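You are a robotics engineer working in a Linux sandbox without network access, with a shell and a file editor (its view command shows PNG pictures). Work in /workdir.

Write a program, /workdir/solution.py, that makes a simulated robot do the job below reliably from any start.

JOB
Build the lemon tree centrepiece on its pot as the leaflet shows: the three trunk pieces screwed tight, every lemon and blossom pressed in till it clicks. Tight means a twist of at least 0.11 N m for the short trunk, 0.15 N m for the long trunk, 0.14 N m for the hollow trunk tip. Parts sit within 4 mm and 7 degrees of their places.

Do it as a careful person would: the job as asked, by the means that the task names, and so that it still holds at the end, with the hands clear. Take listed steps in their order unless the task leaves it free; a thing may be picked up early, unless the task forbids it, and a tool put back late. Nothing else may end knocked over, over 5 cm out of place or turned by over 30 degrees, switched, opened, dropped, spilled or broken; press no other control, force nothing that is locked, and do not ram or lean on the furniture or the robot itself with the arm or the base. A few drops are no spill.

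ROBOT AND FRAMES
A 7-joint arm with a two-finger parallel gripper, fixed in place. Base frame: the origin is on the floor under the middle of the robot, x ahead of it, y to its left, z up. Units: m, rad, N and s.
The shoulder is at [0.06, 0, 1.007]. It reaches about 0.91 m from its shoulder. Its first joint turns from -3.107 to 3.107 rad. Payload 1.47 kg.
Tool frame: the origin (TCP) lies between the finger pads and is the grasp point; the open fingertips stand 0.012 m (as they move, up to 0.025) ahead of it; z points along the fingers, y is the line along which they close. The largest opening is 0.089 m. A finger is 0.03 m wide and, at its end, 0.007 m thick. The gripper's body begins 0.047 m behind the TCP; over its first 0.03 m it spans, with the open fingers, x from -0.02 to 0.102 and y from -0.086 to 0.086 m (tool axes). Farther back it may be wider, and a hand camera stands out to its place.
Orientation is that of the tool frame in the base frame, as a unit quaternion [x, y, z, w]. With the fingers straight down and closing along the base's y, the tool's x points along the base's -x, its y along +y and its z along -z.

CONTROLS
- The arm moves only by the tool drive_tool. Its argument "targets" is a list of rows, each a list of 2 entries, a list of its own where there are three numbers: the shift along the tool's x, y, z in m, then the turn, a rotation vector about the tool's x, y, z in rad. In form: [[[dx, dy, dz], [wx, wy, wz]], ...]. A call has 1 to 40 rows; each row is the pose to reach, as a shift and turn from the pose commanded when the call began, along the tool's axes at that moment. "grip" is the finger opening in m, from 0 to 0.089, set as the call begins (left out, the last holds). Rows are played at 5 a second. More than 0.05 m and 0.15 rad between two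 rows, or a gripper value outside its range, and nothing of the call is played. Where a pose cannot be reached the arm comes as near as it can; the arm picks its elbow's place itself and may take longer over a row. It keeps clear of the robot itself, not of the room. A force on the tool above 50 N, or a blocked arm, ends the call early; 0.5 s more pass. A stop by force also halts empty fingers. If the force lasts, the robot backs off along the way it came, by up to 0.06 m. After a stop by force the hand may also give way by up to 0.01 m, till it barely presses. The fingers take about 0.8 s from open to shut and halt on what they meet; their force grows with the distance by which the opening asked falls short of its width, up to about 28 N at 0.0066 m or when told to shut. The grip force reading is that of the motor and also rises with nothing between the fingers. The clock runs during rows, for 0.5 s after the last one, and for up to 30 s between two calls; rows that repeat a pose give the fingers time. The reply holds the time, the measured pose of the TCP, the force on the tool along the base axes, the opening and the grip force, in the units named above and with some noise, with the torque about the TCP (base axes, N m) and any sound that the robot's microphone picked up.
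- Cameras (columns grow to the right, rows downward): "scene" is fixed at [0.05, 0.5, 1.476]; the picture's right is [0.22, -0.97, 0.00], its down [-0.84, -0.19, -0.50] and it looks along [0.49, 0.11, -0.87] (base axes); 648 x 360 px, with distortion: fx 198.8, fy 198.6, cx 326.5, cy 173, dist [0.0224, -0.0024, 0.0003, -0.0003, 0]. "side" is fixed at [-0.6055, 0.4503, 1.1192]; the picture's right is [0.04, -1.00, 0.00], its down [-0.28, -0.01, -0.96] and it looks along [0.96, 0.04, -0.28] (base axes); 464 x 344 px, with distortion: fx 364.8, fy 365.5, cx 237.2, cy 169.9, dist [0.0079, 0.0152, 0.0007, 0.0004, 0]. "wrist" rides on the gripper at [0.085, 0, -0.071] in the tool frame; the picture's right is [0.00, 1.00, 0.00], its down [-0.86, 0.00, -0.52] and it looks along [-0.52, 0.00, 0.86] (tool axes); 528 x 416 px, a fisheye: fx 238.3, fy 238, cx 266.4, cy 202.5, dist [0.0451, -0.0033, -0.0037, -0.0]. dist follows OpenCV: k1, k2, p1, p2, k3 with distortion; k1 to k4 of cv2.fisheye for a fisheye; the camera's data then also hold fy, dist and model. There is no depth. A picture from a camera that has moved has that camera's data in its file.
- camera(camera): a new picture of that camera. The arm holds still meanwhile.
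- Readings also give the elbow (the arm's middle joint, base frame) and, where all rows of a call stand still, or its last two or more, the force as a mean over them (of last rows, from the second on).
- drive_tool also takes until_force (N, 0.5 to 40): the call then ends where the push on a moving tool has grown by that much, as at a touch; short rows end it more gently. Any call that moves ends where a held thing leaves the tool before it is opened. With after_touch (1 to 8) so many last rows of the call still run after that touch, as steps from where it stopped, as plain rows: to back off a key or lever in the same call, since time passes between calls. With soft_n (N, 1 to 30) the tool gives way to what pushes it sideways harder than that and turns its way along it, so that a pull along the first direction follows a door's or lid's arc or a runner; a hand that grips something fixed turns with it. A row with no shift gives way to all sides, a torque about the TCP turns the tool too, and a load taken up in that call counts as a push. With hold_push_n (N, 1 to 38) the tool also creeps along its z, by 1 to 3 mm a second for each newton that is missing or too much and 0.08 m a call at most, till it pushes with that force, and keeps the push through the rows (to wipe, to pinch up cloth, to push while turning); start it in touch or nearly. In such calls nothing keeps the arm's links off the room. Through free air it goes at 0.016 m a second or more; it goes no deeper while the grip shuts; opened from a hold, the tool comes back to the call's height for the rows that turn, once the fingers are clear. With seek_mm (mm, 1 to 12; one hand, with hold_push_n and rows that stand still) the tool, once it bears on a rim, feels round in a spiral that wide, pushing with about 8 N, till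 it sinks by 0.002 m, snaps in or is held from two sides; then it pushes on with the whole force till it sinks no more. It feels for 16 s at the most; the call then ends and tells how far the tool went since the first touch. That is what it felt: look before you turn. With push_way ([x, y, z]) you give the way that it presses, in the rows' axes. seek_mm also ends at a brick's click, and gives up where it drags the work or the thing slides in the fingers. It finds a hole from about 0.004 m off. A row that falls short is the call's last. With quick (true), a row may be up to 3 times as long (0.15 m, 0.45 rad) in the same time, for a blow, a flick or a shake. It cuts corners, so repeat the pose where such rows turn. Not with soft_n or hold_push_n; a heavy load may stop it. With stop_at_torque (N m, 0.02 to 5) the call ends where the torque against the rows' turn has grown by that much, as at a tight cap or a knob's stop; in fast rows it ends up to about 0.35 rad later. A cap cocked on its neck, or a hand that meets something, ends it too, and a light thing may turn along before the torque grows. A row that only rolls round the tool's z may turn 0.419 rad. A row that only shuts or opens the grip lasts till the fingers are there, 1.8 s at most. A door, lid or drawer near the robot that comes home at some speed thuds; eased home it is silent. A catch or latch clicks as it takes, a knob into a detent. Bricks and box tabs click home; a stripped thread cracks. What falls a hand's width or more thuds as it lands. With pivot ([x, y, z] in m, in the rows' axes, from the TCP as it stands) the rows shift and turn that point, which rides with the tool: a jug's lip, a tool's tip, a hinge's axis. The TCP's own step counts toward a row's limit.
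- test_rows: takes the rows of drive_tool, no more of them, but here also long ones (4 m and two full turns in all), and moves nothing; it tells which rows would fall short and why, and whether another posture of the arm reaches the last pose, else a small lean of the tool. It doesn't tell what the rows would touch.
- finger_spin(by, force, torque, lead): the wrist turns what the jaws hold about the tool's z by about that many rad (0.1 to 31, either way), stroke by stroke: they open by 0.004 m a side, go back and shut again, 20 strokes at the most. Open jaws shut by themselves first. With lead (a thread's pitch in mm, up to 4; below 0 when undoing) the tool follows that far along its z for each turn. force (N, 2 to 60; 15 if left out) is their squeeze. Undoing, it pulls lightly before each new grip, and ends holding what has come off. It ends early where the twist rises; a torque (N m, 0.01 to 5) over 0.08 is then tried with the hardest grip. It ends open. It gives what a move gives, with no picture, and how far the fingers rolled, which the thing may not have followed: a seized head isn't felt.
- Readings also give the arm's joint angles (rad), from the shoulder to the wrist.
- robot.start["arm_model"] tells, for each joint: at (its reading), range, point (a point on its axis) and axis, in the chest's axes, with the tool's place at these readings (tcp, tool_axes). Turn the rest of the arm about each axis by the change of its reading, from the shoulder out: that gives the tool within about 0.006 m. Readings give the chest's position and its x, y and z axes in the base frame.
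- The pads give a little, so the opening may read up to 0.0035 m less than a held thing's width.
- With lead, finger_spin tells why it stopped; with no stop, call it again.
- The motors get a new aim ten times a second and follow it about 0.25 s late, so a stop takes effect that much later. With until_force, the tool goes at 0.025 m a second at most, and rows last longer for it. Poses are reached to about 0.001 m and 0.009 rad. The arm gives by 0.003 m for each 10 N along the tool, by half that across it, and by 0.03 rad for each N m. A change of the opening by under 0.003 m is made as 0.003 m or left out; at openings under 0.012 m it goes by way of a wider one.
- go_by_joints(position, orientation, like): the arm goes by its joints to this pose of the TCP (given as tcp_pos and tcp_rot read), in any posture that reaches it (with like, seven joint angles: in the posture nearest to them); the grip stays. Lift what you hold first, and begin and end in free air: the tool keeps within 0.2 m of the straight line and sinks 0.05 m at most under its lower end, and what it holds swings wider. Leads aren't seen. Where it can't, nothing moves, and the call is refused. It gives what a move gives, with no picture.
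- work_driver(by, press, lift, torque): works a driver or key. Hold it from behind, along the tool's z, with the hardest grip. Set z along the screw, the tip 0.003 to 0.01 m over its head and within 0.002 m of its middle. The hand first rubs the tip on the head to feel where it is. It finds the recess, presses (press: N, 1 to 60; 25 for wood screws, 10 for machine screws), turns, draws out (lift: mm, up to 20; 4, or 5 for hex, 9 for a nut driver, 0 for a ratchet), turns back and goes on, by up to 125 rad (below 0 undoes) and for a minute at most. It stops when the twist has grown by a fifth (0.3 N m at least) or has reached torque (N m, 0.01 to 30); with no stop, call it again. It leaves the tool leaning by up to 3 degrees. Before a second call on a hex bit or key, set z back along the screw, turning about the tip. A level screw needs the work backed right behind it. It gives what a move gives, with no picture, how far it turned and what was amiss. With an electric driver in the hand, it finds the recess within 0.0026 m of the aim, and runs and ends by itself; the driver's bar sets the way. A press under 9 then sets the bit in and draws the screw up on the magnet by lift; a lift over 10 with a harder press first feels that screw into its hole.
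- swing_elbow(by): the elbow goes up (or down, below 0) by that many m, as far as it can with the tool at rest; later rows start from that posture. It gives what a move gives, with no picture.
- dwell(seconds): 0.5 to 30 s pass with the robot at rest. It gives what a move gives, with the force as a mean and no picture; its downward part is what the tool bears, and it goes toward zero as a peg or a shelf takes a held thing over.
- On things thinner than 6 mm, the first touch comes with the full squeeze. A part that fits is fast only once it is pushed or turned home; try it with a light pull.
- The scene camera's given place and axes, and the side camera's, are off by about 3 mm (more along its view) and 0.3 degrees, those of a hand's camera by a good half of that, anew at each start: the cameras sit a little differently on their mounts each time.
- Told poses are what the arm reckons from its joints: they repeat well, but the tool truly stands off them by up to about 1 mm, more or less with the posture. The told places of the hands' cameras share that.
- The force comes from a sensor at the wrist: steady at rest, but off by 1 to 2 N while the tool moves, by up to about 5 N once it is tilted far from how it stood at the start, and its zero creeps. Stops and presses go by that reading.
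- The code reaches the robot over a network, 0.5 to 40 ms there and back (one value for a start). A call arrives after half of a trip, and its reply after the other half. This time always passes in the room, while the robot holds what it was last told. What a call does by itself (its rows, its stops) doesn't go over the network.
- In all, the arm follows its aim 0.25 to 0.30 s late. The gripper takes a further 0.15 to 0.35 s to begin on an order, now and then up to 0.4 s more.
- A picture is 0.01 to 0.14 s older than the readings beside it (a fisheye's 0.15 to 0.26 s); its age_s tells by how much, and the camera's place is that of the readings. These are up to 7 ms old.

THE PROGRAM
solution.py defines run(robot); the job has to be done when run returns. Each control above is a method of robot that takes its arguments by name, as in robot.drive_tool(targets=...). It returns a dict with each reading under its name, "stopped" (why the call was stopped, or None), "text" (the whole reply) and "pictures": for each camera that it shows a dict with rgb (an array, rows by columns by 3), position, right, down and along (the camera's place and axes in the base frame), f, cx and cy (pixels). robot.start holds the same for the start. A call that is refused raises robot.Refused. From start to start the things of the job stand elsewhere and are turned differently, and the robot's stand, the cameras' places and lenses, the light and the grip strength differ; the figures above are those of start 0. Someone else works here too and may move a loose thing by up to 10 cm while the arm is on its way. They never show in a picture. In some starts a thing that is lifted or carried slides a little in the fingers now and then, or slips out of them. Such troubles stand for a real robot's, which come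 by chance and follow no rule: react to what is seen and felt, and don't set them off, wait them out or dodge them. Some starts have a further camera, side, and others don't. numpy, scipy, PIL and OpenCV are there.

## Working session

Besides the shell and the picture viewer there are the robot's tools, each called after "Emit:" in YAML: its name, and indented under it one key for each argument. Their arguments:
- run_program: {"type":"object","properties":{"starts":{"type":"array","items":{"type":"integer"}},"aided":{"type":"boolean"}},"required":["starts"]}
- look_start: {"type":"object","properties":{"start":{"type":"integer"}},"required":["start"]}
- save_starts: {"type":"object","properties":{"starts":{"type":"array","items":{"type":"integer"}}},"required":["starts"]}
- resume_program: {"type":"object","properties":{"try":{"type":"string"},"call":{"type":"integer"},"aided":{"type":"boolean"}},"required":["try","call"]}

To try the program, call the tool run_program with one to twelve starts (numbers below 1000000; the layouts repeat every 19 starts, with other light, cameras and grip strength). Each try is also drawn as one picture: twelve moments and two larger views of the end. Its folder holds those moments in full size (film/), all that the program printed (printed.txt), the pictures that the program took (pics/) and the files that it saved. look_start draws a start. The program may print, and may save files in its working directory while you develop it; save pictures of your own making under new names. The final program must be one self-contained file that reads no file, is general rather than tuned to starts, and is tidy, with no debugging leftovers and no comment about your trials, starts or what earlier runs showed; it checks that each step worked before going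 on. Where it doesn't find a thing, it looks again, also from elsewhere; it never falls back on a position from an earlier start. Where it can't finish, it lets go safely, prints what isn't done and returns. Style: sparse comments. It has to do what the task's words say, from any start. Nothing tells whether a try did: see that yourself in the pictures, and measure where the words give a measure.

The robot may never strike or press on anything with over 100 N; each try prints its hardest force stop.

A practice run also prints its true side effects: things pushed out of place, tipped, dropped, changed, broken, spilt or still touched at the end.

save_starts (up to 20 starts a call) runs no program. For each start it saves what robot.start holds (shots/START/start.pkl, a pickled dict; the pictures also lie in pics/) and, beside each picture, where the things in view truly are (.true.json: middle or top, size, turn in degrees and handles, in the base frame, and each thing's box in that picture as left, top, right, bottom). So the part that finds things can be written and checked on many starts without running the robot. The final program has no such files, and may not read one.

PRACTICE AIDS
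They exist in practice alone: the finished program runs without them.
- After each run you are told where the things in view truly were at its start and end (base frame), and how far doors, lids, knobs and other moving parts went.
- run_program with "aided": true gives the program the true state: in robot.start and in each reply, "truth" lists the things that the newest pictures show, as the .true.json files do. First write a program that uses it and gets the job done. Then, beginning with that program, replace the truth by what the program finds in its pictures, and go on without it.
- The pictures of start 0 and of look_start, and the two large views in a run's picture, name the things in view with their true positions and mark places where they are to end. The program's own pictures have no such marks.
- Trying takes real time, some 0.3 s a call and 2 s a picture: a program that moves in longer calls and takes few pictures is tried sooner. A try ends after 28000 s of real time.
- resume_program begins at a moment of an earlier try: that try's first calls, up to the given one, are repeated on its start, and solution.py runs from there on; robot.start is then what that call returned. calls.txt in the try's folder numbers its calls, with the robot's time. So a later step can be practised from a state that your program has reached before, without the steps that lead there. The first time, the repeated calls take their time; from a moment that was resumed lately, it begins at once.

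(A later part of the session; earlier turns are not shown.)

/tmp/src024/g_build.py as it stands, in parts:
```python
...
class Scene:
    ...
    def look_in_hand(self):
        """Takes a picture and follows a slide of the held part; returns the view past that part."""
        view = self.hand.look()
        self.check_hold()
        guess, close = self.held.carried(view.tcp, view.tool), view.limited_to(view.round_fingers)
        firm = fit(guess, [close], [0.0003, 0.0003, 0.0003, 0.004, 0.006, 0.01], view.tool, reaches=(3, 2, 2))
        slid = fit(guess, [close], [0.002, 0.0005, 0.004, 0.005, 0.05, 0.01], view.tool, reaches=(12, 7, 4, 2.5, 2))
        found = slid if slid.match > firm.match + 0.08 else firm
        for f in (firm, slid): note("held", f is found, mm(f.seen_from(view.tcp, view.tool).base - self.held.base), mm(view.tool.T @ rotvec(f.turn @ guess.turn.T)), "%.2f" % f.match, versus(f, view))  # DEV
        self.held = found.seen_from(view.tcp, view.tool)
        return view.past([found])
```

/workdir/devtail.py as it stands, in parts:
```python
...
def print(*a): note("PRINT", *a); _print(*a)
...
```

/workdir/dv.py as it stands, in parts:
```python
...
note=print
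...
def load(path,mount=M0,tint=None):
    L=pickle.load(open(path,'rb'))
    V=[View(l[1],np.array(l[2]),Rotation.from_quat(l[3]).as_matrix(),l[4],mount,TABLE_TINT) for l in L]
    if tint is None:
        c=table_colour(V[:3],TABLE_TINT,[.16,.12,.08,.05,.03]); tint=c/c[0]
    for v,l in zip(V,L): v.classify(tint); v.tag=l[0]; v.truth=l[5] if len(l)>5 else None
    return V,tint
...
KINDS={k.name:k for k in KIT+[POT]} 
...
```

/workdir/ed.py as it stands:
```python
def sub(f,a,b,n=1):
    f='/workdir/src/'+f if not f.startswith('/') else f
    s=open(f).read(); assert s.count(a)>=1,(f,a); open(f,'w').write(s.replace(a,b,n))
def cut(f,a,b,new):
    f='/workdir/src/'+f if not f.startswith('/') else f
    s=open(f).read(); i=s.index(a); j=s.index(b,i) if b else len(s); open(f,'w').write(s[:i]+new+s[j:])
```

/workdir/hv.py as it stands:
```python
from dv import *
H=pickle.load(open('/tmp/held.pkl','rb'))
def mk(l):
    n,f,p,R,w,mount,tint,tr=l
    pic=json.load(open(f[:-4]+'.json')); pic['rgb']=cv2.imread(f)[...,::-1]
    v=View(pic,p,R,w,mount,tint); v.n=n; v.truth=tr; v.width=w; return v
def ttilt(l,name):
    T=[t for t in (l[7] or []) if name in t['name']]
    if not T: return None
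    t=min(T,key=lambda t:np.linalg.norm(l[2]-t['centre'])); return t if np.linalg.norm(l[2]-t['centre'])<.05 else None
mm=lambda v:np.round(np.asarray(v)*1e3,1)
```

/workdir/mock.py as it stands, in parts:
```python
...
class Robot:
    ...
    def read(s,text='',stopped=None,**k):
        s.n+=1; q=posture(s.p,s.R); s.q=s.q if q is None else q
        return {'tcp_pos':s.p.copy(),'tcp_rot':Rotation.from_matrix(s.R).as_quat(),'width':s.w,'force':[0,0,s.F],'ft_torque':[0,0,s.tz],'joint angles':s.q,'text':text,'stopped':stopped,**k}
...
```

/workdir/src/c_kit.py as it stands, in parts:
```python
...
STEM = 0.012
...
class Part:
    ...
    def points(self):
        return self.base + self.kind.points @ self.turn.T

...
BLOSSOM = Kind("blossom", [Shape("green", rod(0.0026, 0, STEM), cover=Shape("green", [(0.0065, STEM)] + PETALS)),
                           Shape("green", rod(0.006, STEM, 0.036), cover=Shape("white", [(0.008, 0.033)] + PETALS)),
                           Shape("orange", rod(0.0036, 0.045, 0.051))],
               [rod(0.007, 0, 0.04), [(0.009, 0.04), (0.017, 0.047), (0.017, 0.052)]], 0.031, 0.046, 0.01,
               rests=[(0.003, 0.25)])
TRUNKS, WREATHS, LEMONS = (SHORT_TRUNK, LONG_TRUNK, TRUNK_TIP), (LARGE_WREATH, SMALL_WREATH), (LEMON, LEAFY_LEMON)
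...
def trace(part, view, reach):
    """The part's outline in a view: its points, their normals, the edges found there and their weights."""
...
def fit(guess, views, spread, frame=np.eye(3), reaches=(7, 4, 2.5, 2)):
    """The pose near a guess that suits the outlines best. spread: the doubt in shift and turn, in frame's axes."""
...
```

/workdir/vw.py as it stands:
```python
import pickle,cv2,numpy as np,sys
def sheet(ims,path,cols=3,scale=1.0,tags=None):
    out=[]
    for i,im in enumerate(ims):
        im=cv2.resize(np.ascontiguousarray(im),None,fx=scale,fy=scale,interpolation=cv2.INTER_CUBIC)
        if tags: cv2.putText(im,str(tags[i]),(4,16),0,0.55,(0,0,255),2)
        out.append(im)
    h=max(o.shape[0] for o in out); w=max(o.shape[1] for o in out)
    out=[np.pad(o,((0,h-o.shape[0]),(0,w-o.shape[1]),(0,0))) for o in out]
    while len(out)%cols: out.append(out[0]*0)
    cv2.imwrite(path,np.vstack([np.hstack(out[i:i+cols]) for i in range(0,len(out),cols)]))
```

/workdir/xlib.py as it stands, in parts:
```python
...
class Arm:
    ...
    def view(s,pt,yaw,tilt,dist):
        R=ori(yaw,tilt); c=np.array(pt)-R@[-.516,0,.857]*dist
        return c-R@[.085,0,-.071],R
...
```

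```bash
cd /workdir && python3 - <<'E'
from ed import *
# in-hand tracking
cut('g_build.py','        firm = fit(guess','        for f in (firm','''        points, _, _, weights = trace(guess, close, 5)
        # A small roll shows only where the part's foot stands out from what lies behind it.
        roll = 0.03 if weights[points[:, 2] < STEM].sum() > 6 else 0.004
        firm = fit(guess, [close], [0.0004, 0.0004, 0.0004, roll, roll / 3, roll], view.tool, reaches=(5, 3, 2, 2))
        slid = fit(guess, [close], [0.002, 0.0005, 0.004, roll, 0.04, 0.02], view.tool, reaches=(12, 7, 4, 2.5, 2))
        found = slid if slid.match > max(firm.match + 0.08, 0.35) else firm
        note("foot", weights[points[:, 2] < STEM].sum())  # DEV
''')
E
cat > /tmp/a.py <<'E'
from hv import *
import dv
H=pickle.load(open('/tmp/held2.pkl','rb'))
class S(Scene):
    def __init__(s): pass
    def check_hold(s): pass
E={}
for c in H:
    K=KINDS[c['kind']]
    if K in TRUNKS: continue
    b=S(); b.held=h0=Part(K,*c['held']); N=[]; dv.note=lambda *a:N.append(a); dv.mm=mm; dv.versus=lambda *a:''; s=''
    for l in c['looks'][:3]:
        class Hd: look=staticmethod(lambda:mk(l))
        b.hand=Hd; b.look_in_hand()
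        s+=' f%.0f%s %s %s'%(N[-3][1],' SLID' if N[-1][1] else '',N[-1 if N[-1][1] else -2][4],mm(b.held.base-h0.base)[:2])
    if c['true'] is not None: E.setdefault(K.name,[]).append(np.r_[(c['olds'][-1]-c['true'])[:2],(b.held.base-c['true'])[:2]])
    if K is BLOSSOM or c['tilt']>.1 or 'SLID' in s or c['pecks']>5: print(c['run'][-2:],c['n0'],c['kind'][:5],c['tilt'],s,'true',None if c['true'] is None else mm(c['true']-h0.base)[:2],'p',c['pecks'])
for k,e in E.items(): print(k,mm(np.median(e,0)),mm(np.std(e,0)))
E
python3 -c "exec(open('/tmp/a.py').read())" | sed -E 's/ +/ /g; s/\[ /[/g; s/ \]/]/g'
```

```text
51 490 lemon -0.0 f5 0.59 [-0.4 0.] f1 SLID 0.67 [-2.9 0.1] f4 0.68 [-2.9 0.] true [-0.5 -0.1] p 2
51 555 bloss 0.3 f10 0.53 [-0.1 -0.] f4 0.44 [-0.1 -0.2] f2 0.25 [-0.1 -0.4] true [-0.6 0.6] p 5
51 639 bloss 0.3 f9 SLID 0.61 [-1.6 0.2] f3 0.53 [-1.6 0.2] f2 0.32 [-1.6 0.2] true [-1.5 -0.5] p 2
51 704 bloss 0.3 f9 SLID 0.59 [-0.8 0.4] f3 SLID 0.51 [-1.1 0.4] f2 0.35 [-1.1 0.3] true [-1.1 0.5] p 1
51 764 bloss 0.3 f9 0.49 [-0.2 0.4] f5 0.47 [0. 0.3] f2 0.32 [0.1 0.1] true [0.6 0.3] p 3
52 75 bloss -0.15 f4 SLID 0.71 [-0.9 -0.] true None p 0
52 133 bloss -0.0 f5 SLID 0.56 [-1.1 0.5] true None p 0
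52 542 lemon -0.0 f4 0.60 [-0.1 0.3] f1 0.57 [-0.2 0.4] f1 0.66 [-0.1 0.5] true [-0.1 3.1] p 40
52 929 lemon -0.0 f0 0.50 [0.2 0.7] f1 0.47 [0.4 0.8] f1 0.55 [0.5 0.9] true None p 44
53 305 lemon 0.15 f12 0.57 [-0.2 1.] f0 0.46 [-0.1 1.2] f4 0.48 [-0. 1.2] true [-0.8 0.8] p 1
53 428 lemon -0.0 f4 SLID 0.66 [-3.7 0.4] f0 0.51 [-3.3 0.6] f3 0.52 [-3.3 0.6] true [-0.6 1.] p 2
53 491 lemon -0.0 f0 0.54 [0.1 0.5] f0 SLID 0.67 [-1.2 0.5] f0 0.60 [-1.2 0.5] true [0.3 0.9] p 1
53 551 bloss -0.3 f1 0.25 [0.1 0.1] f2 0.28 [0.1 0.1] f1 0.31 [0.1 0.2] true [0.1 -1.3] p 2
53 618 bloss 0.3 f10 0.44 [-0.3 0.3] f4 0.41 [-0.3 0.2] f2 0.23 [-0.2 0.2] true [-0.6 -0.4] p 3
53 690 bloss 0.3 f9 0.52 [-0.1 0.] f5 0.53 [0.2 -0.] f2 0.39 [0.3 -0.1] true [1.4 -0.1] p 1
53 748 bloss -0.3 f2 SLID 0.57 [-1. -0.1] f1 0.25 [-1. -0.] f1 0.41 [-1.1 -0.1] true [-0.7 -0.8] p 1
53 989 lemon -0.0 f0 0.48 [-0.3 0.2] f0 SLID 0.54 [-1.8 0.1] f0 0.44 [-1.8 0.1] true [-0.3 -0.1] p 1
53 1571 lemon -0.0 f0 SLID 0.47 [-3.1 0.2] f0 0.50 [-2.7 0.4] f0 0.46 [-2.5 0.4] true [-0.8 -0.2] p 3
53 1641 leafy -0.0 f0 0.36 [-0.4 0.1] f0 0.40 [-0.3 0.3] f0 0.40 [-0.2 0.4] true [-0.4 -2.] p 38
54 399 lemon 0.15 f11 0.52 [-0.5 0.7] f0 SLID 0.54 [2.9 0.6] f6 0.60 [2.9 0.6] true [3.9 0.7] p 8
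54 575 lemon -0.0 f1 0.71 [-0.1 0.1] f0 0.47 [0.1 0.] f0 SLID 0.54 [-2.2 -0.] true [0.5 0.4] p 1
54 694 bloss 0.3 f8 SLID 0.41 [-0.9 -0.2] f4 0.39 [-0.9 -0.3] f1 0.14 [-0.9 -0.3] true [-0.2 0.1] p 2
54 756 bloss 0.3 f5 0.32 [0. 0.] f4 0.58 [-0. 0.3] f2 0.43 [-0.1 0.3] true [0.6 0.5] p 1
54 813 bloss 0.3 f9 0.41 [-0. -0.] f4 0.48 [0. -0.1] f2 0.32 [0.1 -0.1] true [-0.1 -0.3] p 1
54 871 bloss 0.3 f9 0.53 [-0. 0.3] f2 0.54 [-0.1 0.3] f3 0.36 [-0.1 0.2] true [-0. -0.] p 3
54 1131 lemon -0.75 f0 0.70 [0. -0.5] f0 SLID 0.76 [5.9 -0.5] f0 0.73 [6.3 -0.5] true None p 0
54 1296 lemon -0.52 f0 0.80 [0.3 0.2] f0 0.61 [0.7 0.2] f0 0.70 [0.9 0.2] true [-1. -0.1] p 7
55 75 bloss -0.3 f1 0.27 [-0.1 0.1] true None p 0
55 129 bloss -0.0 f4 SLID 0.48 [-1.4 -0.5] true None p 0
55 609 lemon -0.0 f0 0.49 [-0.1 -0.1] f0 SLID 0.62 [-2.2 -0.2] f0 0.59 [-2.2 -0.1] true [-0.3 -0.] p 2
55 677 lemon -0.0 f0 0.56 [0.1 1.3] f0 SLID 0.59 [-1.3 1.5] f1 0.53 [-1.3 1.5] true [-0.1 2.] p 4
55 992 bloss 0.3 f6 SLID 0.37 [-1.7 -0.2] f2 0.43 [-1.7 -0.1] f1 0.20 [-1.7 -0.2] true [-0.5 0.] p 3
55 1063 bloss 0.3 f9 SLID 0.67 [-1.5 -0.] f1 0.51 [-1.6 -0.1] f2 0.27 [-1.6 -0.] true [-1.1 -0.5] p 1
55 1349 lemon -0.0 f0 0.49 [-0.1 0.3] f0 0.54 [-0.1 0.5] f0 0.49 [-0.1 0.6] true [-1.2 2.9] p 35
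55 1862 leafy -0.0 f0 0.47 [-0.1 0.4] f0 SLID 0.55 [-1.8 0.5] f0 0.55 [-1.8 0.5] true None p 44
56 75 lemon -0.0 f0 0.47 [-0.1 -0.2] f0 SLID 0.48 [-3.5 -0.] f0 0.36 [-3.6 -0.2] true None p 0
56 337 lemon -0.0 f0 0.45 [-0.2 -0.3] f1 SLID 0.56 [-1.4 -0.2] f0 0.51 [-1.4 -0.2] true [-0.1 -0.6] p 1
56 520 lemon -0.0 f4 0.66 [-0.3 0.2] f0 0.60 [-0.2 0.4] f5 SLID 0.55 [-2.1 0.4] true [-0.1 0.4] p 1
56 579 bloss 0.3 f8 0.48 [-0.2 -0.4] f4 0.39 [-0. -0.4] f1 0.28 [0. -0.4] true [0.4 -0.] p 2
56 644 bloss 0.3 f6 SLID 0.49 [-1.9 -0.2] f6 0.53 [-1.9 -0.3] f0 0.23 [-1.8 -0.4] true [-0.4 -0.1] p 1
56 707 bloss 0.3 f6 SLID 0.45 [-1.7 -1.4] f1 0.41 [-1.6 -1.6] f2 0.28 [-1.5 -1.6] true [1. -1.] p 16
56 868 bloss 0.3 f8 SLID 0.39 [-1.6 -0.2] f4 0.57 [-1.5 -0.3] f2 0.33 [-1.5 -0.5] true [0.2 -0.3] p 6
56 1234 lemon -0.0 f0 SLID 0.46 [-3.5 0.2] f0 0.57 [-3.1 0.3] f1 0.48 [-2.9 0.3] true [-1.3 0.2] p 1
61 113 bloss -0.0 f6 0.50 [-0. 0.] f3 0.29 [-0. -0.] f3 0.30 [0. -0.] true None p 0
61 627 bloss 0.3 f9 SLID 0.43 [-1. -0.1] f2 0.35 [-1.1 -0.] f1 0.19 [-1.1 -0.] true [0.1 0.1] p 2
61 687 bloss 0.3 f6 0.31 [-0. -0.1] f2 0.52 [0. -0.] f3 0.37 [0.1 -0.1] true [0. 0.5] p 1
61 743 bloss 0.3 f10 0.57 [-0. 0.2] f1 0.43 [-0.1 0.3] f1 0.26 [-0.2 0.4] true [-0.5 0.1] p 2
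61 809 bloss 0.3 f9 0.48 [-0.1 -0.1] f4 0.53 [-0. -0.2] f2 0.32 [0. -0.3] true [0. 0.1] p 2
61 1231 lemon -0.15 f0 0.66 [0. -0.1] f0 SLID 0.59 [-1.9 -0.] f0 0.51 [-1.7 -0.1] true [-0.4 0.9] p 1
62 76 bloss -0.0 f6 0.38 [0.1 -0.3] true None p 0
62 651 lemon -0.0 f3 SLID 0.74 [-2. -0.3] f1 0.59 [-1.9 -0.4] f3 0.57 [-1.9 -0.4] true [0.2 0.] p 1
62 871 bloss 0.3 f10 0.48 [-0.1 0.1] f0 0.34 [-0.1 0.1] f1 0.22 [-0.1 0.1] true [-1.4 0.4] p 8
62 973 bloss -0.3 f1 0.40 [0. -0.] f1 0.28 [-0.1 0.] f1 0.41 [-0.2 -0.1] true [-0.7 -0.4] p 2
62 1037 bloss 0.3 f10 0.51 [0.2 -0.3] f2 0.31 [0.2 -0.4] f1 0.10 [0.2 -0.7] true [0.5 -0.7] p 1
62 1613 lemon -0.0 f0 0.45 [0.1 -0.4] f0 SLID 0.66 [1.3 -0.5] f4 0.67 [1.4 -0.5] true [1.2 -0.8] p 1
62 1675 lemon -0.0 f0 0.34 [0.3 0.4] f0 0.50 [0.5 0.4] f3 0.48 [0.6 0.5] true [-0.8 0.7] p 6
62 1766 lemon -0.0 f1 SLID 0.58 [-2.2 -0.2] f1 0.69 [-2.1 -0.2] f1 0.69 [-2.1 -0.2] true [-0.3 0.7] p 2
lemon [0.5 -0.1 0.1 -0.1] [0.6 0.7 1.3 0.7]
blossom [-0.1 -0.1 -0.3 -0.1] [0.8 0.5 0.8 0.5]
leafy lemon [0.2 -0. 0.2 -0.2] [0. 1.2 0.1 1.3]
```

```bash
cd /workdir && ls && wc -l src/* && cat src/a_core.py src/b_view.py src/c_kit.py
```

```text
build.sh
c1.py
cal0.npy
cam.py
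devtail.py
dv.py
ed.py
ev.py
feas.py
feas2.py
g1.py
g2.py
g3.py
hv.py
kin.py
lg.sh
mkheld.py
mkres.py
mock.py
pics
runs
sh.sh
shots
solution.py
src
st.py
start0
t1.py
t2.py
t3.py
tr.py
truth.py
v
vw.py
x1.py
x2.py
x3.py
x4.py
x5.py
x6.py
x7.py
x_chaos.py
x_drop.py
xlib.py
  151 src/a_core.py
  104 src/b_view.py
  244 src/c_kit.py
  208 src/d_chart.py
  105 src/e_hand.py
  138 src/f_room.py
  189 src/g_build.py
  125 src/h_plan.py
  340 src/i_build.py
 1604 total
"""Builds the lemon tree centrepiece, guided by the wrist camera and the force sensor."""
from copy import copy
from dataclasses import dataclass, field
from itertools import combinations, product

import cv2
import numpy as np
from scipy import ndimage
from scipy.optimize import least_squares
from scipy.spatial.distance import cdist
from scipy.spatial.transform import Rotation, Slerp

UP = np.array([0.0, 0.0, 1.0])


class Trouble(Exception):
    """A step did not work."""


class Refusal(Trouble):
    """The robot would not make a move."""


# ---------------------------------------------------------------- geometry

def rot(vector):
    return cv2.Rodrigues(np.asarray(vector, float))[0]


def rotvec(matrix):
    return Rotation.from_matrix(matrix).as_rotvec()


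def unit(v):
    return v / (np.linalg.norm(v, axis=-1, keepdims=True) + 1e-12)


def wrap(angle, period=2 * np.pi):
    return (angle + period / 2) % period - period / 2


def level(angle):
    """The horizontal unit vector, or vectors, with this bearing."""
    angle = np.asarray(angle, float)
    return np.stack([np.cos(angle), np.sin(angle), 0 * angle], -1)


def bearing(v):
    return np.arctan2(v[..., 1], v[..., 0])


def apart(a, b):
    return np.sqrt((a[..., 0] - b[..., 0]) ** 2 + (a[..., 1] - b[..., 1]) ** 2)


def between(a, b):
    return np.arccos(np.clip(a @ b, -1, 1))


def swing(a, b):
    """The smallest rotation that takes direction a to direction b."""
    return rot(unit(np.cross(a, b)) * between(a, b))


def ramp(x, low, high):
    return np.clip((x - low) / (high - low), 0, 1)


# ---------------------------------------------------------------- the robot's shape

SHOULDER = np.array([0.06, 0.0, 1.007])
JOINT_AXES = np.array([[0, 0, 1.0], [0, 1, 0]] * 3 + [[0, 0, 1]])
JOINT_POINTS = SHOULDER + [[0, 0, 0], [0, 0, 0], [0, 0, 0.293], [0.0525, 0, 0.293],
                           [-0.025, 0, 0.6355], [-0.025, 0, 0.6355], [-0.101, 0, 0.7325]]
UPRIGHT_TCP = SHOULDER + [-0.101, 0, 0.8825]
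JOINT_LOW = np.array([-3.0, -0.58, -3.0, 0.62, -3.0, -1.55, -2.97])
JOINT_HIGH = np.array([3.0, 1.95, 3.0, 3.1, 3.0, 3.0, 2.97])
LENS = np.array([0.085, 0.0, -0.071])
SIGHT = np.array([-0.516, 0.0, 0.857])
WIDEST = 0.089
PICK_GAP = 0.016
RELEASE_GAP = 0.006


def heading(p):
    return bearing(p - SHOULDER)


def orientation(yaw, tilt=0.0):
    """Fingers down with the camera on the side 'yaw'; a positive tilt raises the camera."""
    return rot([0, 0, yaw]) @ np.diag([1.0, -1.0, -1.0]) @ rot([0, tilt, 0])


def forward(q):
    turn, shift, points, axes = np.eye(3), np.zeros(3), [], []
    for axis, point, angle in zip(JOINT_AXES, JOINT_POINTS, q):
        points.append(turn @ point + shift)
        axes.append(turn @ axis)
        step = rot(axis * angle)
        shift = turn @ (point - step @ point) + shift
        turn = turn @ step
    return turn @ UPRIGHT_TCP + shift, turn * [-1, -1, 1], np.array(points), np.array(axes)


def posture(p, R, near=None):
    """Joint angles that reach a pose with the elbow up, or near the given ones; None if there are none."""
    if np.linalg.norm(p - 0.247 * R[:, 2] - SHOULDER) > 0.725:
        return None
    h = heading(p - 0.247 * R[:, 2])
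    q = np.array([h, 0.3, 0, 1.7, 0, 1.1, wrap(h - np.arctan2(R[0, 1], -R[1, 1]))]) if near is None else near
    for _ in range(30):
        tcp, turn, points, axes = forward(q)
        error = np.r_[p - tcp, 0.3 * rotvec(R @ turn.T)]
        if np.linalg.norm(error) < 1e-4:
            q[[4, 6]] = wrap(q[[4, 6]])
            return q if np.all((q > JOINT_LOW) & (q < JOINT_HIGH)) else None
        J = np.vstack([np.cross(axes, tcp - points).T, 0.3 * axes.T])
        J[:, 2] = 0
        step = J.T @ np.linalg.solve(J @ J.T + 1e-5 * np.eye(6), error)
        q = q + step * min(1.0, 0.5 / np.abs(step).max())
        q[3] = max(q[3], 0.5)
    return None


def fingertip(width):
    """How far the fingertips stand ahead of the TCP: they swing on links as they close."""
    return np.sqrt(0.055 ** 2 - (width / 2 - 0.009) ** 2) - 0.030


def finger_boxes(width):
    """The finger on the side of +y, as boxes (x, y and z ranges) in the tool frame."""
    w, tip = width / 2, fingertip(width)
    knuckle = np.arcsin((w - 0.009) / 0.055) + 0.42
    return [((-0.015, 0.015), (w, w + 0.008), (tip - 0.008, tip)),
            ((-0.015, 0.015), (w, w + 0.014), (tip - 0.024, tip - 0.008)),
            ((-0.015, 0.015), (w, w + 0.021), (tip - 0.038, tip - 0.024)),
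            ((-0.0175, 0.0175), (w + 0.002, w + 0.021), (-0.075, tip - 0.038)),
            ((-0.01, 0.01), (w + 0.002, w + 0.033), (-0.075, tip - 0.044)),
            ((-0.009, 0.009), (0.03, 0.035 + 0.056 * np.sin(knuckle)), (-0.091, 0.056 * np.cos(knuckle) - 0.085))]


PALM = ((-0.02, 0.022), (-0.056, 0.056), (-0.077, -0.047))
PALM_SLICES = [(PALM[0], (y, y + 0.028), PALM[2]) for y in (-0.056, -0.028, 0, 0.028)]
CAMERA_BOX = ((0.02, 0.102), (-0.05, 0.05), (-0.11, -0.047))
WRIST_BOX = ((-0.04, 0.04), (-0.055, 0.055), (-0.25, -0.077))


def box_surface(box, step):
    ticks = [np.linspace(a, b, int(np.ceil((b - a) / step)) + 1) for a, b in box]
    points = np.stack(np.meshgrid(*ticks, indexing="ij"), -1).reshape(-1, 3)
    return points[np.isclose(points[..., None], np.array(box)).any((1, 2))]


# ---------------------------------------------------------------- pictures

TABLE_TINT = np.array([1.0, 0.83, 0.57])


def table_colour(views, tint, tolerances):
    """The colour of the table top in these pictures, or None where little of it shows."""
    pixels = np.concatenate([v.rgb[::3, ::3][v.usable[::3, ::3]] for v in views]) + 1
    pixels = pixels[(pixels[:, 0] > 80) & (pixels[:, 0] < 250)]
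    hue = np.log(pixels[:, 1:] / pixels[:, :1])
    for spread in tolerances:
        alike = pixels[(np.abs(hue - np.log(tint[1:])) < [spread, 2 * spread]).all(1)]
        if len(alike) < 400:
            return None
        tint = np.median(alike / alike[:, :1], 0)
    return tint * np.median(alike[:, 0])


class View:
    """A wrist picture with its geometry and its maps of the kit's colours."""

    def __init__(self, picture, tcp, tool, width, mount, tint):
        self.rgb = picture["rgb"].astype(np.float32)
        self.focal = np.array([picture["f"], picture["fy"]])
        self.centre = np.array([picture["cx"], picture["cy"]])
        self.dist = np.r_[np.asarray(picture["dist"])[::-1], 1.0]
        self.tcp, self.tool = tcp, tool
        self.remount(mount)
        rows, cols = np.indices(self.rgb.shape[:2])
        self.usable = np.hypot(cols - self.centre[0], rows - self.centre[1]) < 1.14 * self.focal[0]
        self.round_fingers = self.usable = self.free_of([tcp + box_surface(box, 0.02) @ tool.T for box in PALM_SLICES])
        self.usable = self.free_of([tcp + box_surface(box, 0.02) * [1, side, 1] @ tool.T
                                    for box in finger_boxes(width) for side in (-1, 1)])
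        self.classify(tint)

    def remount(self, mount):
        """mount: the camera's place and its rotation vector in the tool frame."""
        self.eye, self.axes = self.tcp + self.tool @ mount[:3], self.tool @ rot(mount[3:])
        return self

    def project(self, points):
        p = (points - self.eye) @ self.axes
        off_axis = np.hypot(p[..., 0], p[..., 1]) + 1e-12
        angle = np.minimum(np.arctan2(off_axis, p[..., 2]), 1.6)
        scale = angle * np.polyval(self.dist, angle ** 2) / off_axis
        return self.centre + self.focal * p[..., :2] * scale[..., None]

    def ray(self, pixels):
        p = (pixels - self.centre) / self.focal
        radius = np.linalg.norm(p, axis=-1, keepdims=True)
        angle = radius
        for _ in range(5):
            angle = radius / np.polyval(self.dist, angle ** 2)
        return np.concatenate([np.sin(angle) * unit(p), np.cos(angle)], -1) @ self.axes.T

    def on_plane(self, pixels, z):
        ray = self.ray(pixels)
        return self.eye + ray * (z - self.eye[2]) / np.minimum(ray[..., 2:], -1e-3)

    def free_of(self, bodies):
        """The usable pixels that none of these convex bodies covers."""
        mask = self.usable.astype(np.uint8)
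        for points in bodies:
            cv2.fillConvexPoly(mask, cv2.convexHull(self.project(points).round().astype(np.int32)), 0)
        return cv2.erode(mask, np.ones((3, 3), np.uint8)) > 0

    def limited_to(self, usable):
        view = copy(self)
        view.usable, view.maps = usable, dict(self.maps, usable=usable * np.uint8(255))
        return view

    def past(self, parts):
        """This view without what these parts cover."""
        return self.limited_to(self.free_of([p.base + s @ p.turn.T for p in parts for s in p.kind.skins]))

    def classify(self, tint):
        rgb = cv2.GaussianBlur(self.rgb, (0, 0), 0.6)
        table = table_colour([self], tint, [0.04])
        self.light = 170.0 if table is None else table[0]
        n = rgb / (tint * self.light).astype(np.float32) + 0.02
        bright = n[..., :2].mean(-1)
        green, blue = np.log(n[..., 1] / n[..., 0]), np.log(n[..., 2] / n[..., 1])
        # Where the red channel is at its limit, yellow and beige look greener than they are.
        green -= ramp(rgb[..., 0], 235, 253) * np.clip(green, 0, 0.2)
        maps = {
            "yellow": ramp(-blue, 0.35, 0.7) * ramp(-green, -0.24, -0.14) * ramp(bright, 0.22, 0.34),
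            "green": ramp(green, 0.17, 0.29) * ramp(-blue, -0.42, -0.28) * ramp(-bright, -1.2, -0.95),
            "white": ramp(blue, 0.1, 0.22) * ramp(bright, 0.55, 0.8) * ramp(green, -0.02, 0.04),
            "steel": ramp(blue, 0.06, 0.16) * ramp(green, -0.03, 0.03) * ramp(bright, 0.2, 0.3),
            "brown": ramp(-green, 0.025, 0.085) * ramp(-bright, -0.85, -0.65) * ramp(blue, -0.5, -0.3),
            "orange": ramp(-blue, 0.15, 0.35) * ramp(-green, -0.1, -0.03) * ramp(bright, 0.2, 0.3),
            "dark": ramp(-bright, -0.15, -0.08),
            "table": ramp(-abs(green), -0.08, -0.05) * ramp(-abs(blue), -0.22, -0.13) * ramp(bright, 0.4, 0.55)}
        self.maps = {name: (255 * share).astype(np.uint8) for name, share in dict(maps, usable=self.usable).items()}

    def sample(self, image, pixels):
        """Values of a map, given by name or as an array, at these pixels."""
        if isinstance(image, str):
            return self.sample(self.maps[image], pixels) / np.float32(255)
        grid = pixels.reshape(-1, pixels.shape[-2] if pixels.ndim > 2 else 1, 2).astype(np.float32)
        values = cv2.remap(image, grid, None, cv2.INTER_LINEAR)
        return values.reshape(pixels.shape[:-1] + image.shape[2:])


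# ---------------------------------------------------------------- the kit

TABLE = 0.74
TRAY = 0.018
STEM = 0.012
DECK = 0.016
HUB = 0.03
STUD = 0.046
SOCKET = 0.013
THREAD = 0.005
PITCH = 0.00125


@dataclass(eq=False)
class Shape:
    """A convex solid of revolution, or a flat disc, of one colour. cover: a shape that may hide it."""
    colour: str
    profile: list
    offset: tuple = (0.0, 0.0, 0.0)
    cover: "Shape" = None

    def __post_init__(self):
        ring = level(np.linspace(0, 2 * np.pi, 48, endpoint=False))
        self.points = np.concatenate([r * ring + h * UP for r, h in self.profile]) + self.offset


def skin(profile, step=0.004):
    """Points all over a solid of revolution."""
    profile = np.array([(0, profile[0][1])] + profile + [(0, profile[-1][1])])
    arc = np.r_[0, np.cumsum(np.linalg.norm(np.diff(profile, axis=0), axis=1))]
    marks = np.r_[np.arange(0, arc[-1], step), arc[1], arc[-2]]
    return np.concatenate([r * level(np.linspace(0, 2 * np.pi, int(7 * r / step) + 1, endpoint=False)) + h * UP
                           for r, h in zip(*(np.interp(marks, arc, c) for c in profile.T))])


@dataclass(eq=False)
class Kind:
    """shapes: what shows in a picture; solids: the profiles of what takes up room;
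    rests: the height of its foot and the slope of its axis, for each way that it may lie."""
    name: str
    shapes: list
    solids: list
    width: float = 0.0
    grip_height: float = 0.0
    grip_depth: float = 0.0
    period: float = 0.0
    rests: tuple = ()

    def __post_init__(self):
        self.body = max(self.shapes, key=lambda shape: np.ptp(shape.points, axis=0).prod())
        radii, heights = np.array(self.body.profile).T
        self.middle = np.average(heights, weights=radii ** 2)
        self.skins = [skin(profile) for profile in self.solids]
        self.points = np.concatenate(self.skins)
        self.radius, self.height = self.points[:, 0].max(), self.points[:, 2].max()


@dataclass(eq=False)
class Part:
    kind: Kind
    base: np.ndarray
    turn: np.ndarray = field(default_factory=lambda: np.eye(3))
    match: float = 0.0
    fast: bool = False

    @property
    def axis(self):
        return self.turn[:, 2]

    @property
    def upright(self):
        return self.axis[2] > 0.95

    @property
    def points(self):
        return self.base + self.kind.points @ self.turn.T

    @property
    def middle(self):
        return self.at(self.kind.middle)

    def at(self, height):
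        return self.base + height * self.axis

    def end_for_end(self):
        return Part(self.kind, 2 * self.middle - self.base, self.turn @ rot([0, np.pi, 0]), self.match)

    def carried(self, p, R):
        """This part, given in a frame, as it stands when that frame has the pose p, R."""
        return Part(self.kind, p + R @ self.base, R @ self.turn, self.match)

    def seen_from(self, p, R):
        return self.carried(-R.T @ p, R.T)


def rod(radius, low, high):
    return [(radius, low), (radius, high)]


def sockets(radius, count, first=0.0):
    return [radius * level(first + 2 * np.pi * i / count) + DECK * UP for i in range(count)]


def trunk(name, radius, length, grip_height, grip_depth, stud=True):
    body, rest = rod(radius, 0, length), rod(0.004, length, length + STUD)
    top = Shape("steel", rest) if stud else Shape("dark", [(0.0045, length)])
    slope = (0.004 - radius) / STUD
    rests = [(radius, 0)] + [(radius - slope * length, slope)] * (stud and length < STUD)
    return Kind(name, [Shape("brown", body), top], [body] + [rest] * stud, 2 * radius, grip_height, grip_depth,
                rests=rests)


def wreath(name, radius, yellow, white):
    hub = rod(0.0155, DECK, HUB)
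    shapes = [Shape("yellow", [(0.0093, 0)], s) for s in yellow] + [Shape("white", [(0.0072, 0)], s) for s in white]
    shapes += [Shape("brown", hub), Shape("dark", [(0.0043, HUB)])] + [Shape("dark", [(0.0043, 0)], s) for s in yellow]
    return Kind(name, shapes, [rod(radius, 0, DECK), hub], 0.031, 0.025, 0.006, 2 * np.pi / len(yellow))


def lemon(name, leaves, grip_depth):
    slope = np.linspace(-1.4, 0.98, 18)
    body = list(zip(0.0235 * np.cos(slope) ** 0.94, 0.044 + 0.029 * np.sin(slope))) + [(0.002, 0.0775)]
    stem = rod(0.00425, 0, 0.016)
    peel = Shape("yellow", body)
    return Kind(name, [peel, Shape("green", stem, cover=peel)], [body, stem] + leaves, 0.047, 0.044, grip_depth,
                rests=[(0.0235, 0)])


LOWER_SOCKETS, BLOSSOM_SOCKETS, UPPER_SOCKETS = sockets(0.063, 4), sockets(0.07, 4, np.pi / 4), sockets(0.044, 3)
POT = Kind("pot", [Shape("green", [(0.0616, 0.0687)])], [rod(0.071, 0, 0.071), rod(0.004, 0.07, 0.086)])
SHORT_TRUNK = trunk("short trunk", 0.014, 0.032, 0.022, 0.01)
LONG_TRUNK = trunk("long trunk", 0.0125, 0.06, 0.051, 0.011)
TRUNK_TIP = trunk("trunk tip", 0.011, 0.046, 0.032, 0.013, stud=False)
LARGE_WREATH = wreath("large wreath", 0.088, LOWER_SOCKETS, BLOSSOM_SOCKETS)
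SMALL_WREATH = wreath("small wreath", 0.06, UPPER_SOCKETS, [])
LEMON = lemon("lemon", [], 0.018)
LEAFY_LEMON = lemon("leafy lemon", [rod(0.024, 0.07, 0.095)], 0.012)
PETALS = [(0.014, 0.049)]
BLOSSOM = Kind("blossom", [Shape("green", rod(0.0026, 0, STEM), cover=Shape("green", [(0.0065, STEM)] + PETALS)),
                           Shape("green", rod(0.006, STEM, 0.036), cover=Shape("white", [(0.008, 0.033)] + PETALS)),
                           Shape("orange", rod(0.0036, 0.045, 0.051))],
               [rod(0.007, 0, 0.04), [(0.009, 0.04), (0.017, 0.047), (0.017, 0.052)]], 0.031, 0.046, 0.01,
               rests=[(0.003, 0.25)])
TRUNKS, WREATHS, LEMONS = (SHORT_TRUNK, LONG_TRUNK, TRUNK_TIP), (LARGE_WREATH, SMALL_WREATH), (LEMON, LEAFY_LEMON)


def resting(axis):
    """The turn of a part that lies with this axis: its y stays level."""
    return rot(bearing(axis) * UP) @ rot([0, between(axis, UP), 0])


def outline(view, shape, base, turn):
    """Points on a shape's outline in a view, in the part's frame, with their outward normals in the picture."""
    pixels = view.project(base + shape.points @ turn.T)
    hull = cv2.convexHull(pixels.astype(np.float32), returnPoints=False)[:, 0]
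    hull = np.r_[hull, hull[0]]
    edges = np.diff(pixels[hull], axis=0)
    arc = np.r_[0, np.cumsum(np.linalg.norm(edges, axis=1))]
    marks = np.linspace(0, arc[-1], int(np.clip(arc[-1] / 2.5, 8, 120)), endpoint=False)
    points = np.stack([np.interp(marks, arc, c) for c in shape.points[hull].T], -1)
    return points, unit(edges[np.searchsorted(arc, marks, "right") - 1] @ [[0, -1], [1, 0]])


def find_edges(view, colour, pixels, normals, reach):
    """How far along each normal the colour ends, and how clearly."""
    steps = np.arange(-reach - 2, reach + 2.1, 0.5)
    line = pixels[:, None] + steps[:, None] * normals[:, None]
    inside, rgb = view.sample(colour, line), view.sample(view.rgb, line)
    ends = inside[:, :-8] * (1 - inside[:, 8:]) * view.sample("usable", line[:, 4:-4])
    contrast = np.linalg.norm(rgb[:, 6:-2] - rgb[:, 2:-6], axis=-1)
    rows = np.arange(len(pixels))
    best = np.clip((ends * contrast).argmax(1), 1, ends.shape[1] - 2)
    left, middle, right = (contrast[rows, best + i] for i in (-1, 0, 1))
    shift = np.clip(0.5 * (right - left) / np.maximum(2 * middle - left - right, 1e-3), -1, 1)
    return steps[4 + best] + 0.5 * shift, ends[rows, best] * ramp(middle, 4, 15)


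def trace(part, view, reach):
    """The part's outline in a view: its points, their normals, the edges found there and their weights."""
    found = []
    for shape in part.kind.shapes:
        points, normals = outline(view, shape, part.base, part.turn)
        pixels = view.project(part.base + points @ part.turn.T)
        gaps, weights = find_edges(view, shape.colour, pixels, normals, reach)
        shown = view.sample("usable", pixels) > 0.5
        if shape.cover:
            hull = cv2.convexHull(view.project(part.base + shape.cover.points @ part.turn.T).astype(np.float32))
            shown &= [cv2.pointPolygonTest(hull, pixel, False) < 0 for pixel in pixels.tolist()]
        found.append([a[shown] for a in (points, normals, pixels + gaps[:, None] * normals, weights)])
    return [np.concatenate(a) for a in zip(*found)]


def fit(guess, views, spread, frame=np.eye(3), reaches=(7, 4, 2.5, 2)):
    """The pose near a guess that suits the outlines best. spread: the doubt in shift and turn, in frame's axes."""
    spread = np.r_[spread, 0.3] + 1e-9

    def posed(x):
        x = x * spread
        turn = rot(frame @ x[3:6]) @ guess.turn
        return Part(guess.kind, guess.base + frame @ x[:3] + guess.kind.grip_height * (guess.axis - turn[:, 2]), turn)

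    def misses(x):
        part = posed(x)
        return np.concatenate([((v.project(part.base + points @ part.turn.T) - edges) * normals).sum(1)
                               for v, (points, normals, edges, _) in zip(views, traces)]) + x[6] * spread[6]

    x = np.zeros(7)
    for reach in reaches:
        traces = [trace(posed(x), v, reach) for v in views]
        clear = np.concatenate([t[3] for t in traces])
        miss = misses(x)
        J = np.stack([(misses(x + step) - miss) / 0.01 for step in 0.01 * np.eye(7)], 1)
        for scale in reach * np.array([0.6, 0.4, 0.25, 0.25]):
            weights = clear / (1 + (miss / scale) ** 2) ** 2
            step = -np.linalg.solve((J.T * weights) @ J + np.eye(7), J.T @ (weights * miss) + x)
            x, miss = x + step, miss + J @ step
    part = posed(x)
    part.match = (clear * (np.abs(miss) < 1)).sum() / (len(clear) + 5)
    return part


def is_gone(part, view):
    """Whether the view shows the bare table, or a tray, where the part's body should be."""
    shape = Shape("green", rod(0.06, 0, DECK)) if part.kind in WREATHS else part.kind.body
    middle = shape.points.mean(0)
    pixels = view.project(part.base + (middle + 0.6 * (shape.points - middle)) @ part.turn.T)
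    usable, own, table, tray = (view.sample(name, pixels).mean() for name in ("usable", shape.colour, "table", "brown"))
    return usable > 0.8 and own < 0.1 and table + tray > 0.8


def calibrate(pot, views, mount):
    """The camera's mount and the pot's place that together explain the pot's outline in all views."""
    def misses(x):
        seen = [((v.remount(x[:6]).project(x[6:] + points) - edges) * normals).sum(1) * clear
                for v, (points, normals, edges, clear) in zip(views, traces)]
        return np.concatenate(seen + [(x[:6] - mount) / 0.01])

    x = np.r_[mount, pot.base]
    for reach in (10, 6, 3, 2, 2):
        traces = [trace(Part(POT, x[6:]), v.remount(x[:6]), reach) for v in views]
        x = least_squares(misses, x, loss="cauchy", f_scale=reach / 5, x_scale=1e-3).x
    return x[:6], Part(POT, x[6:])
```

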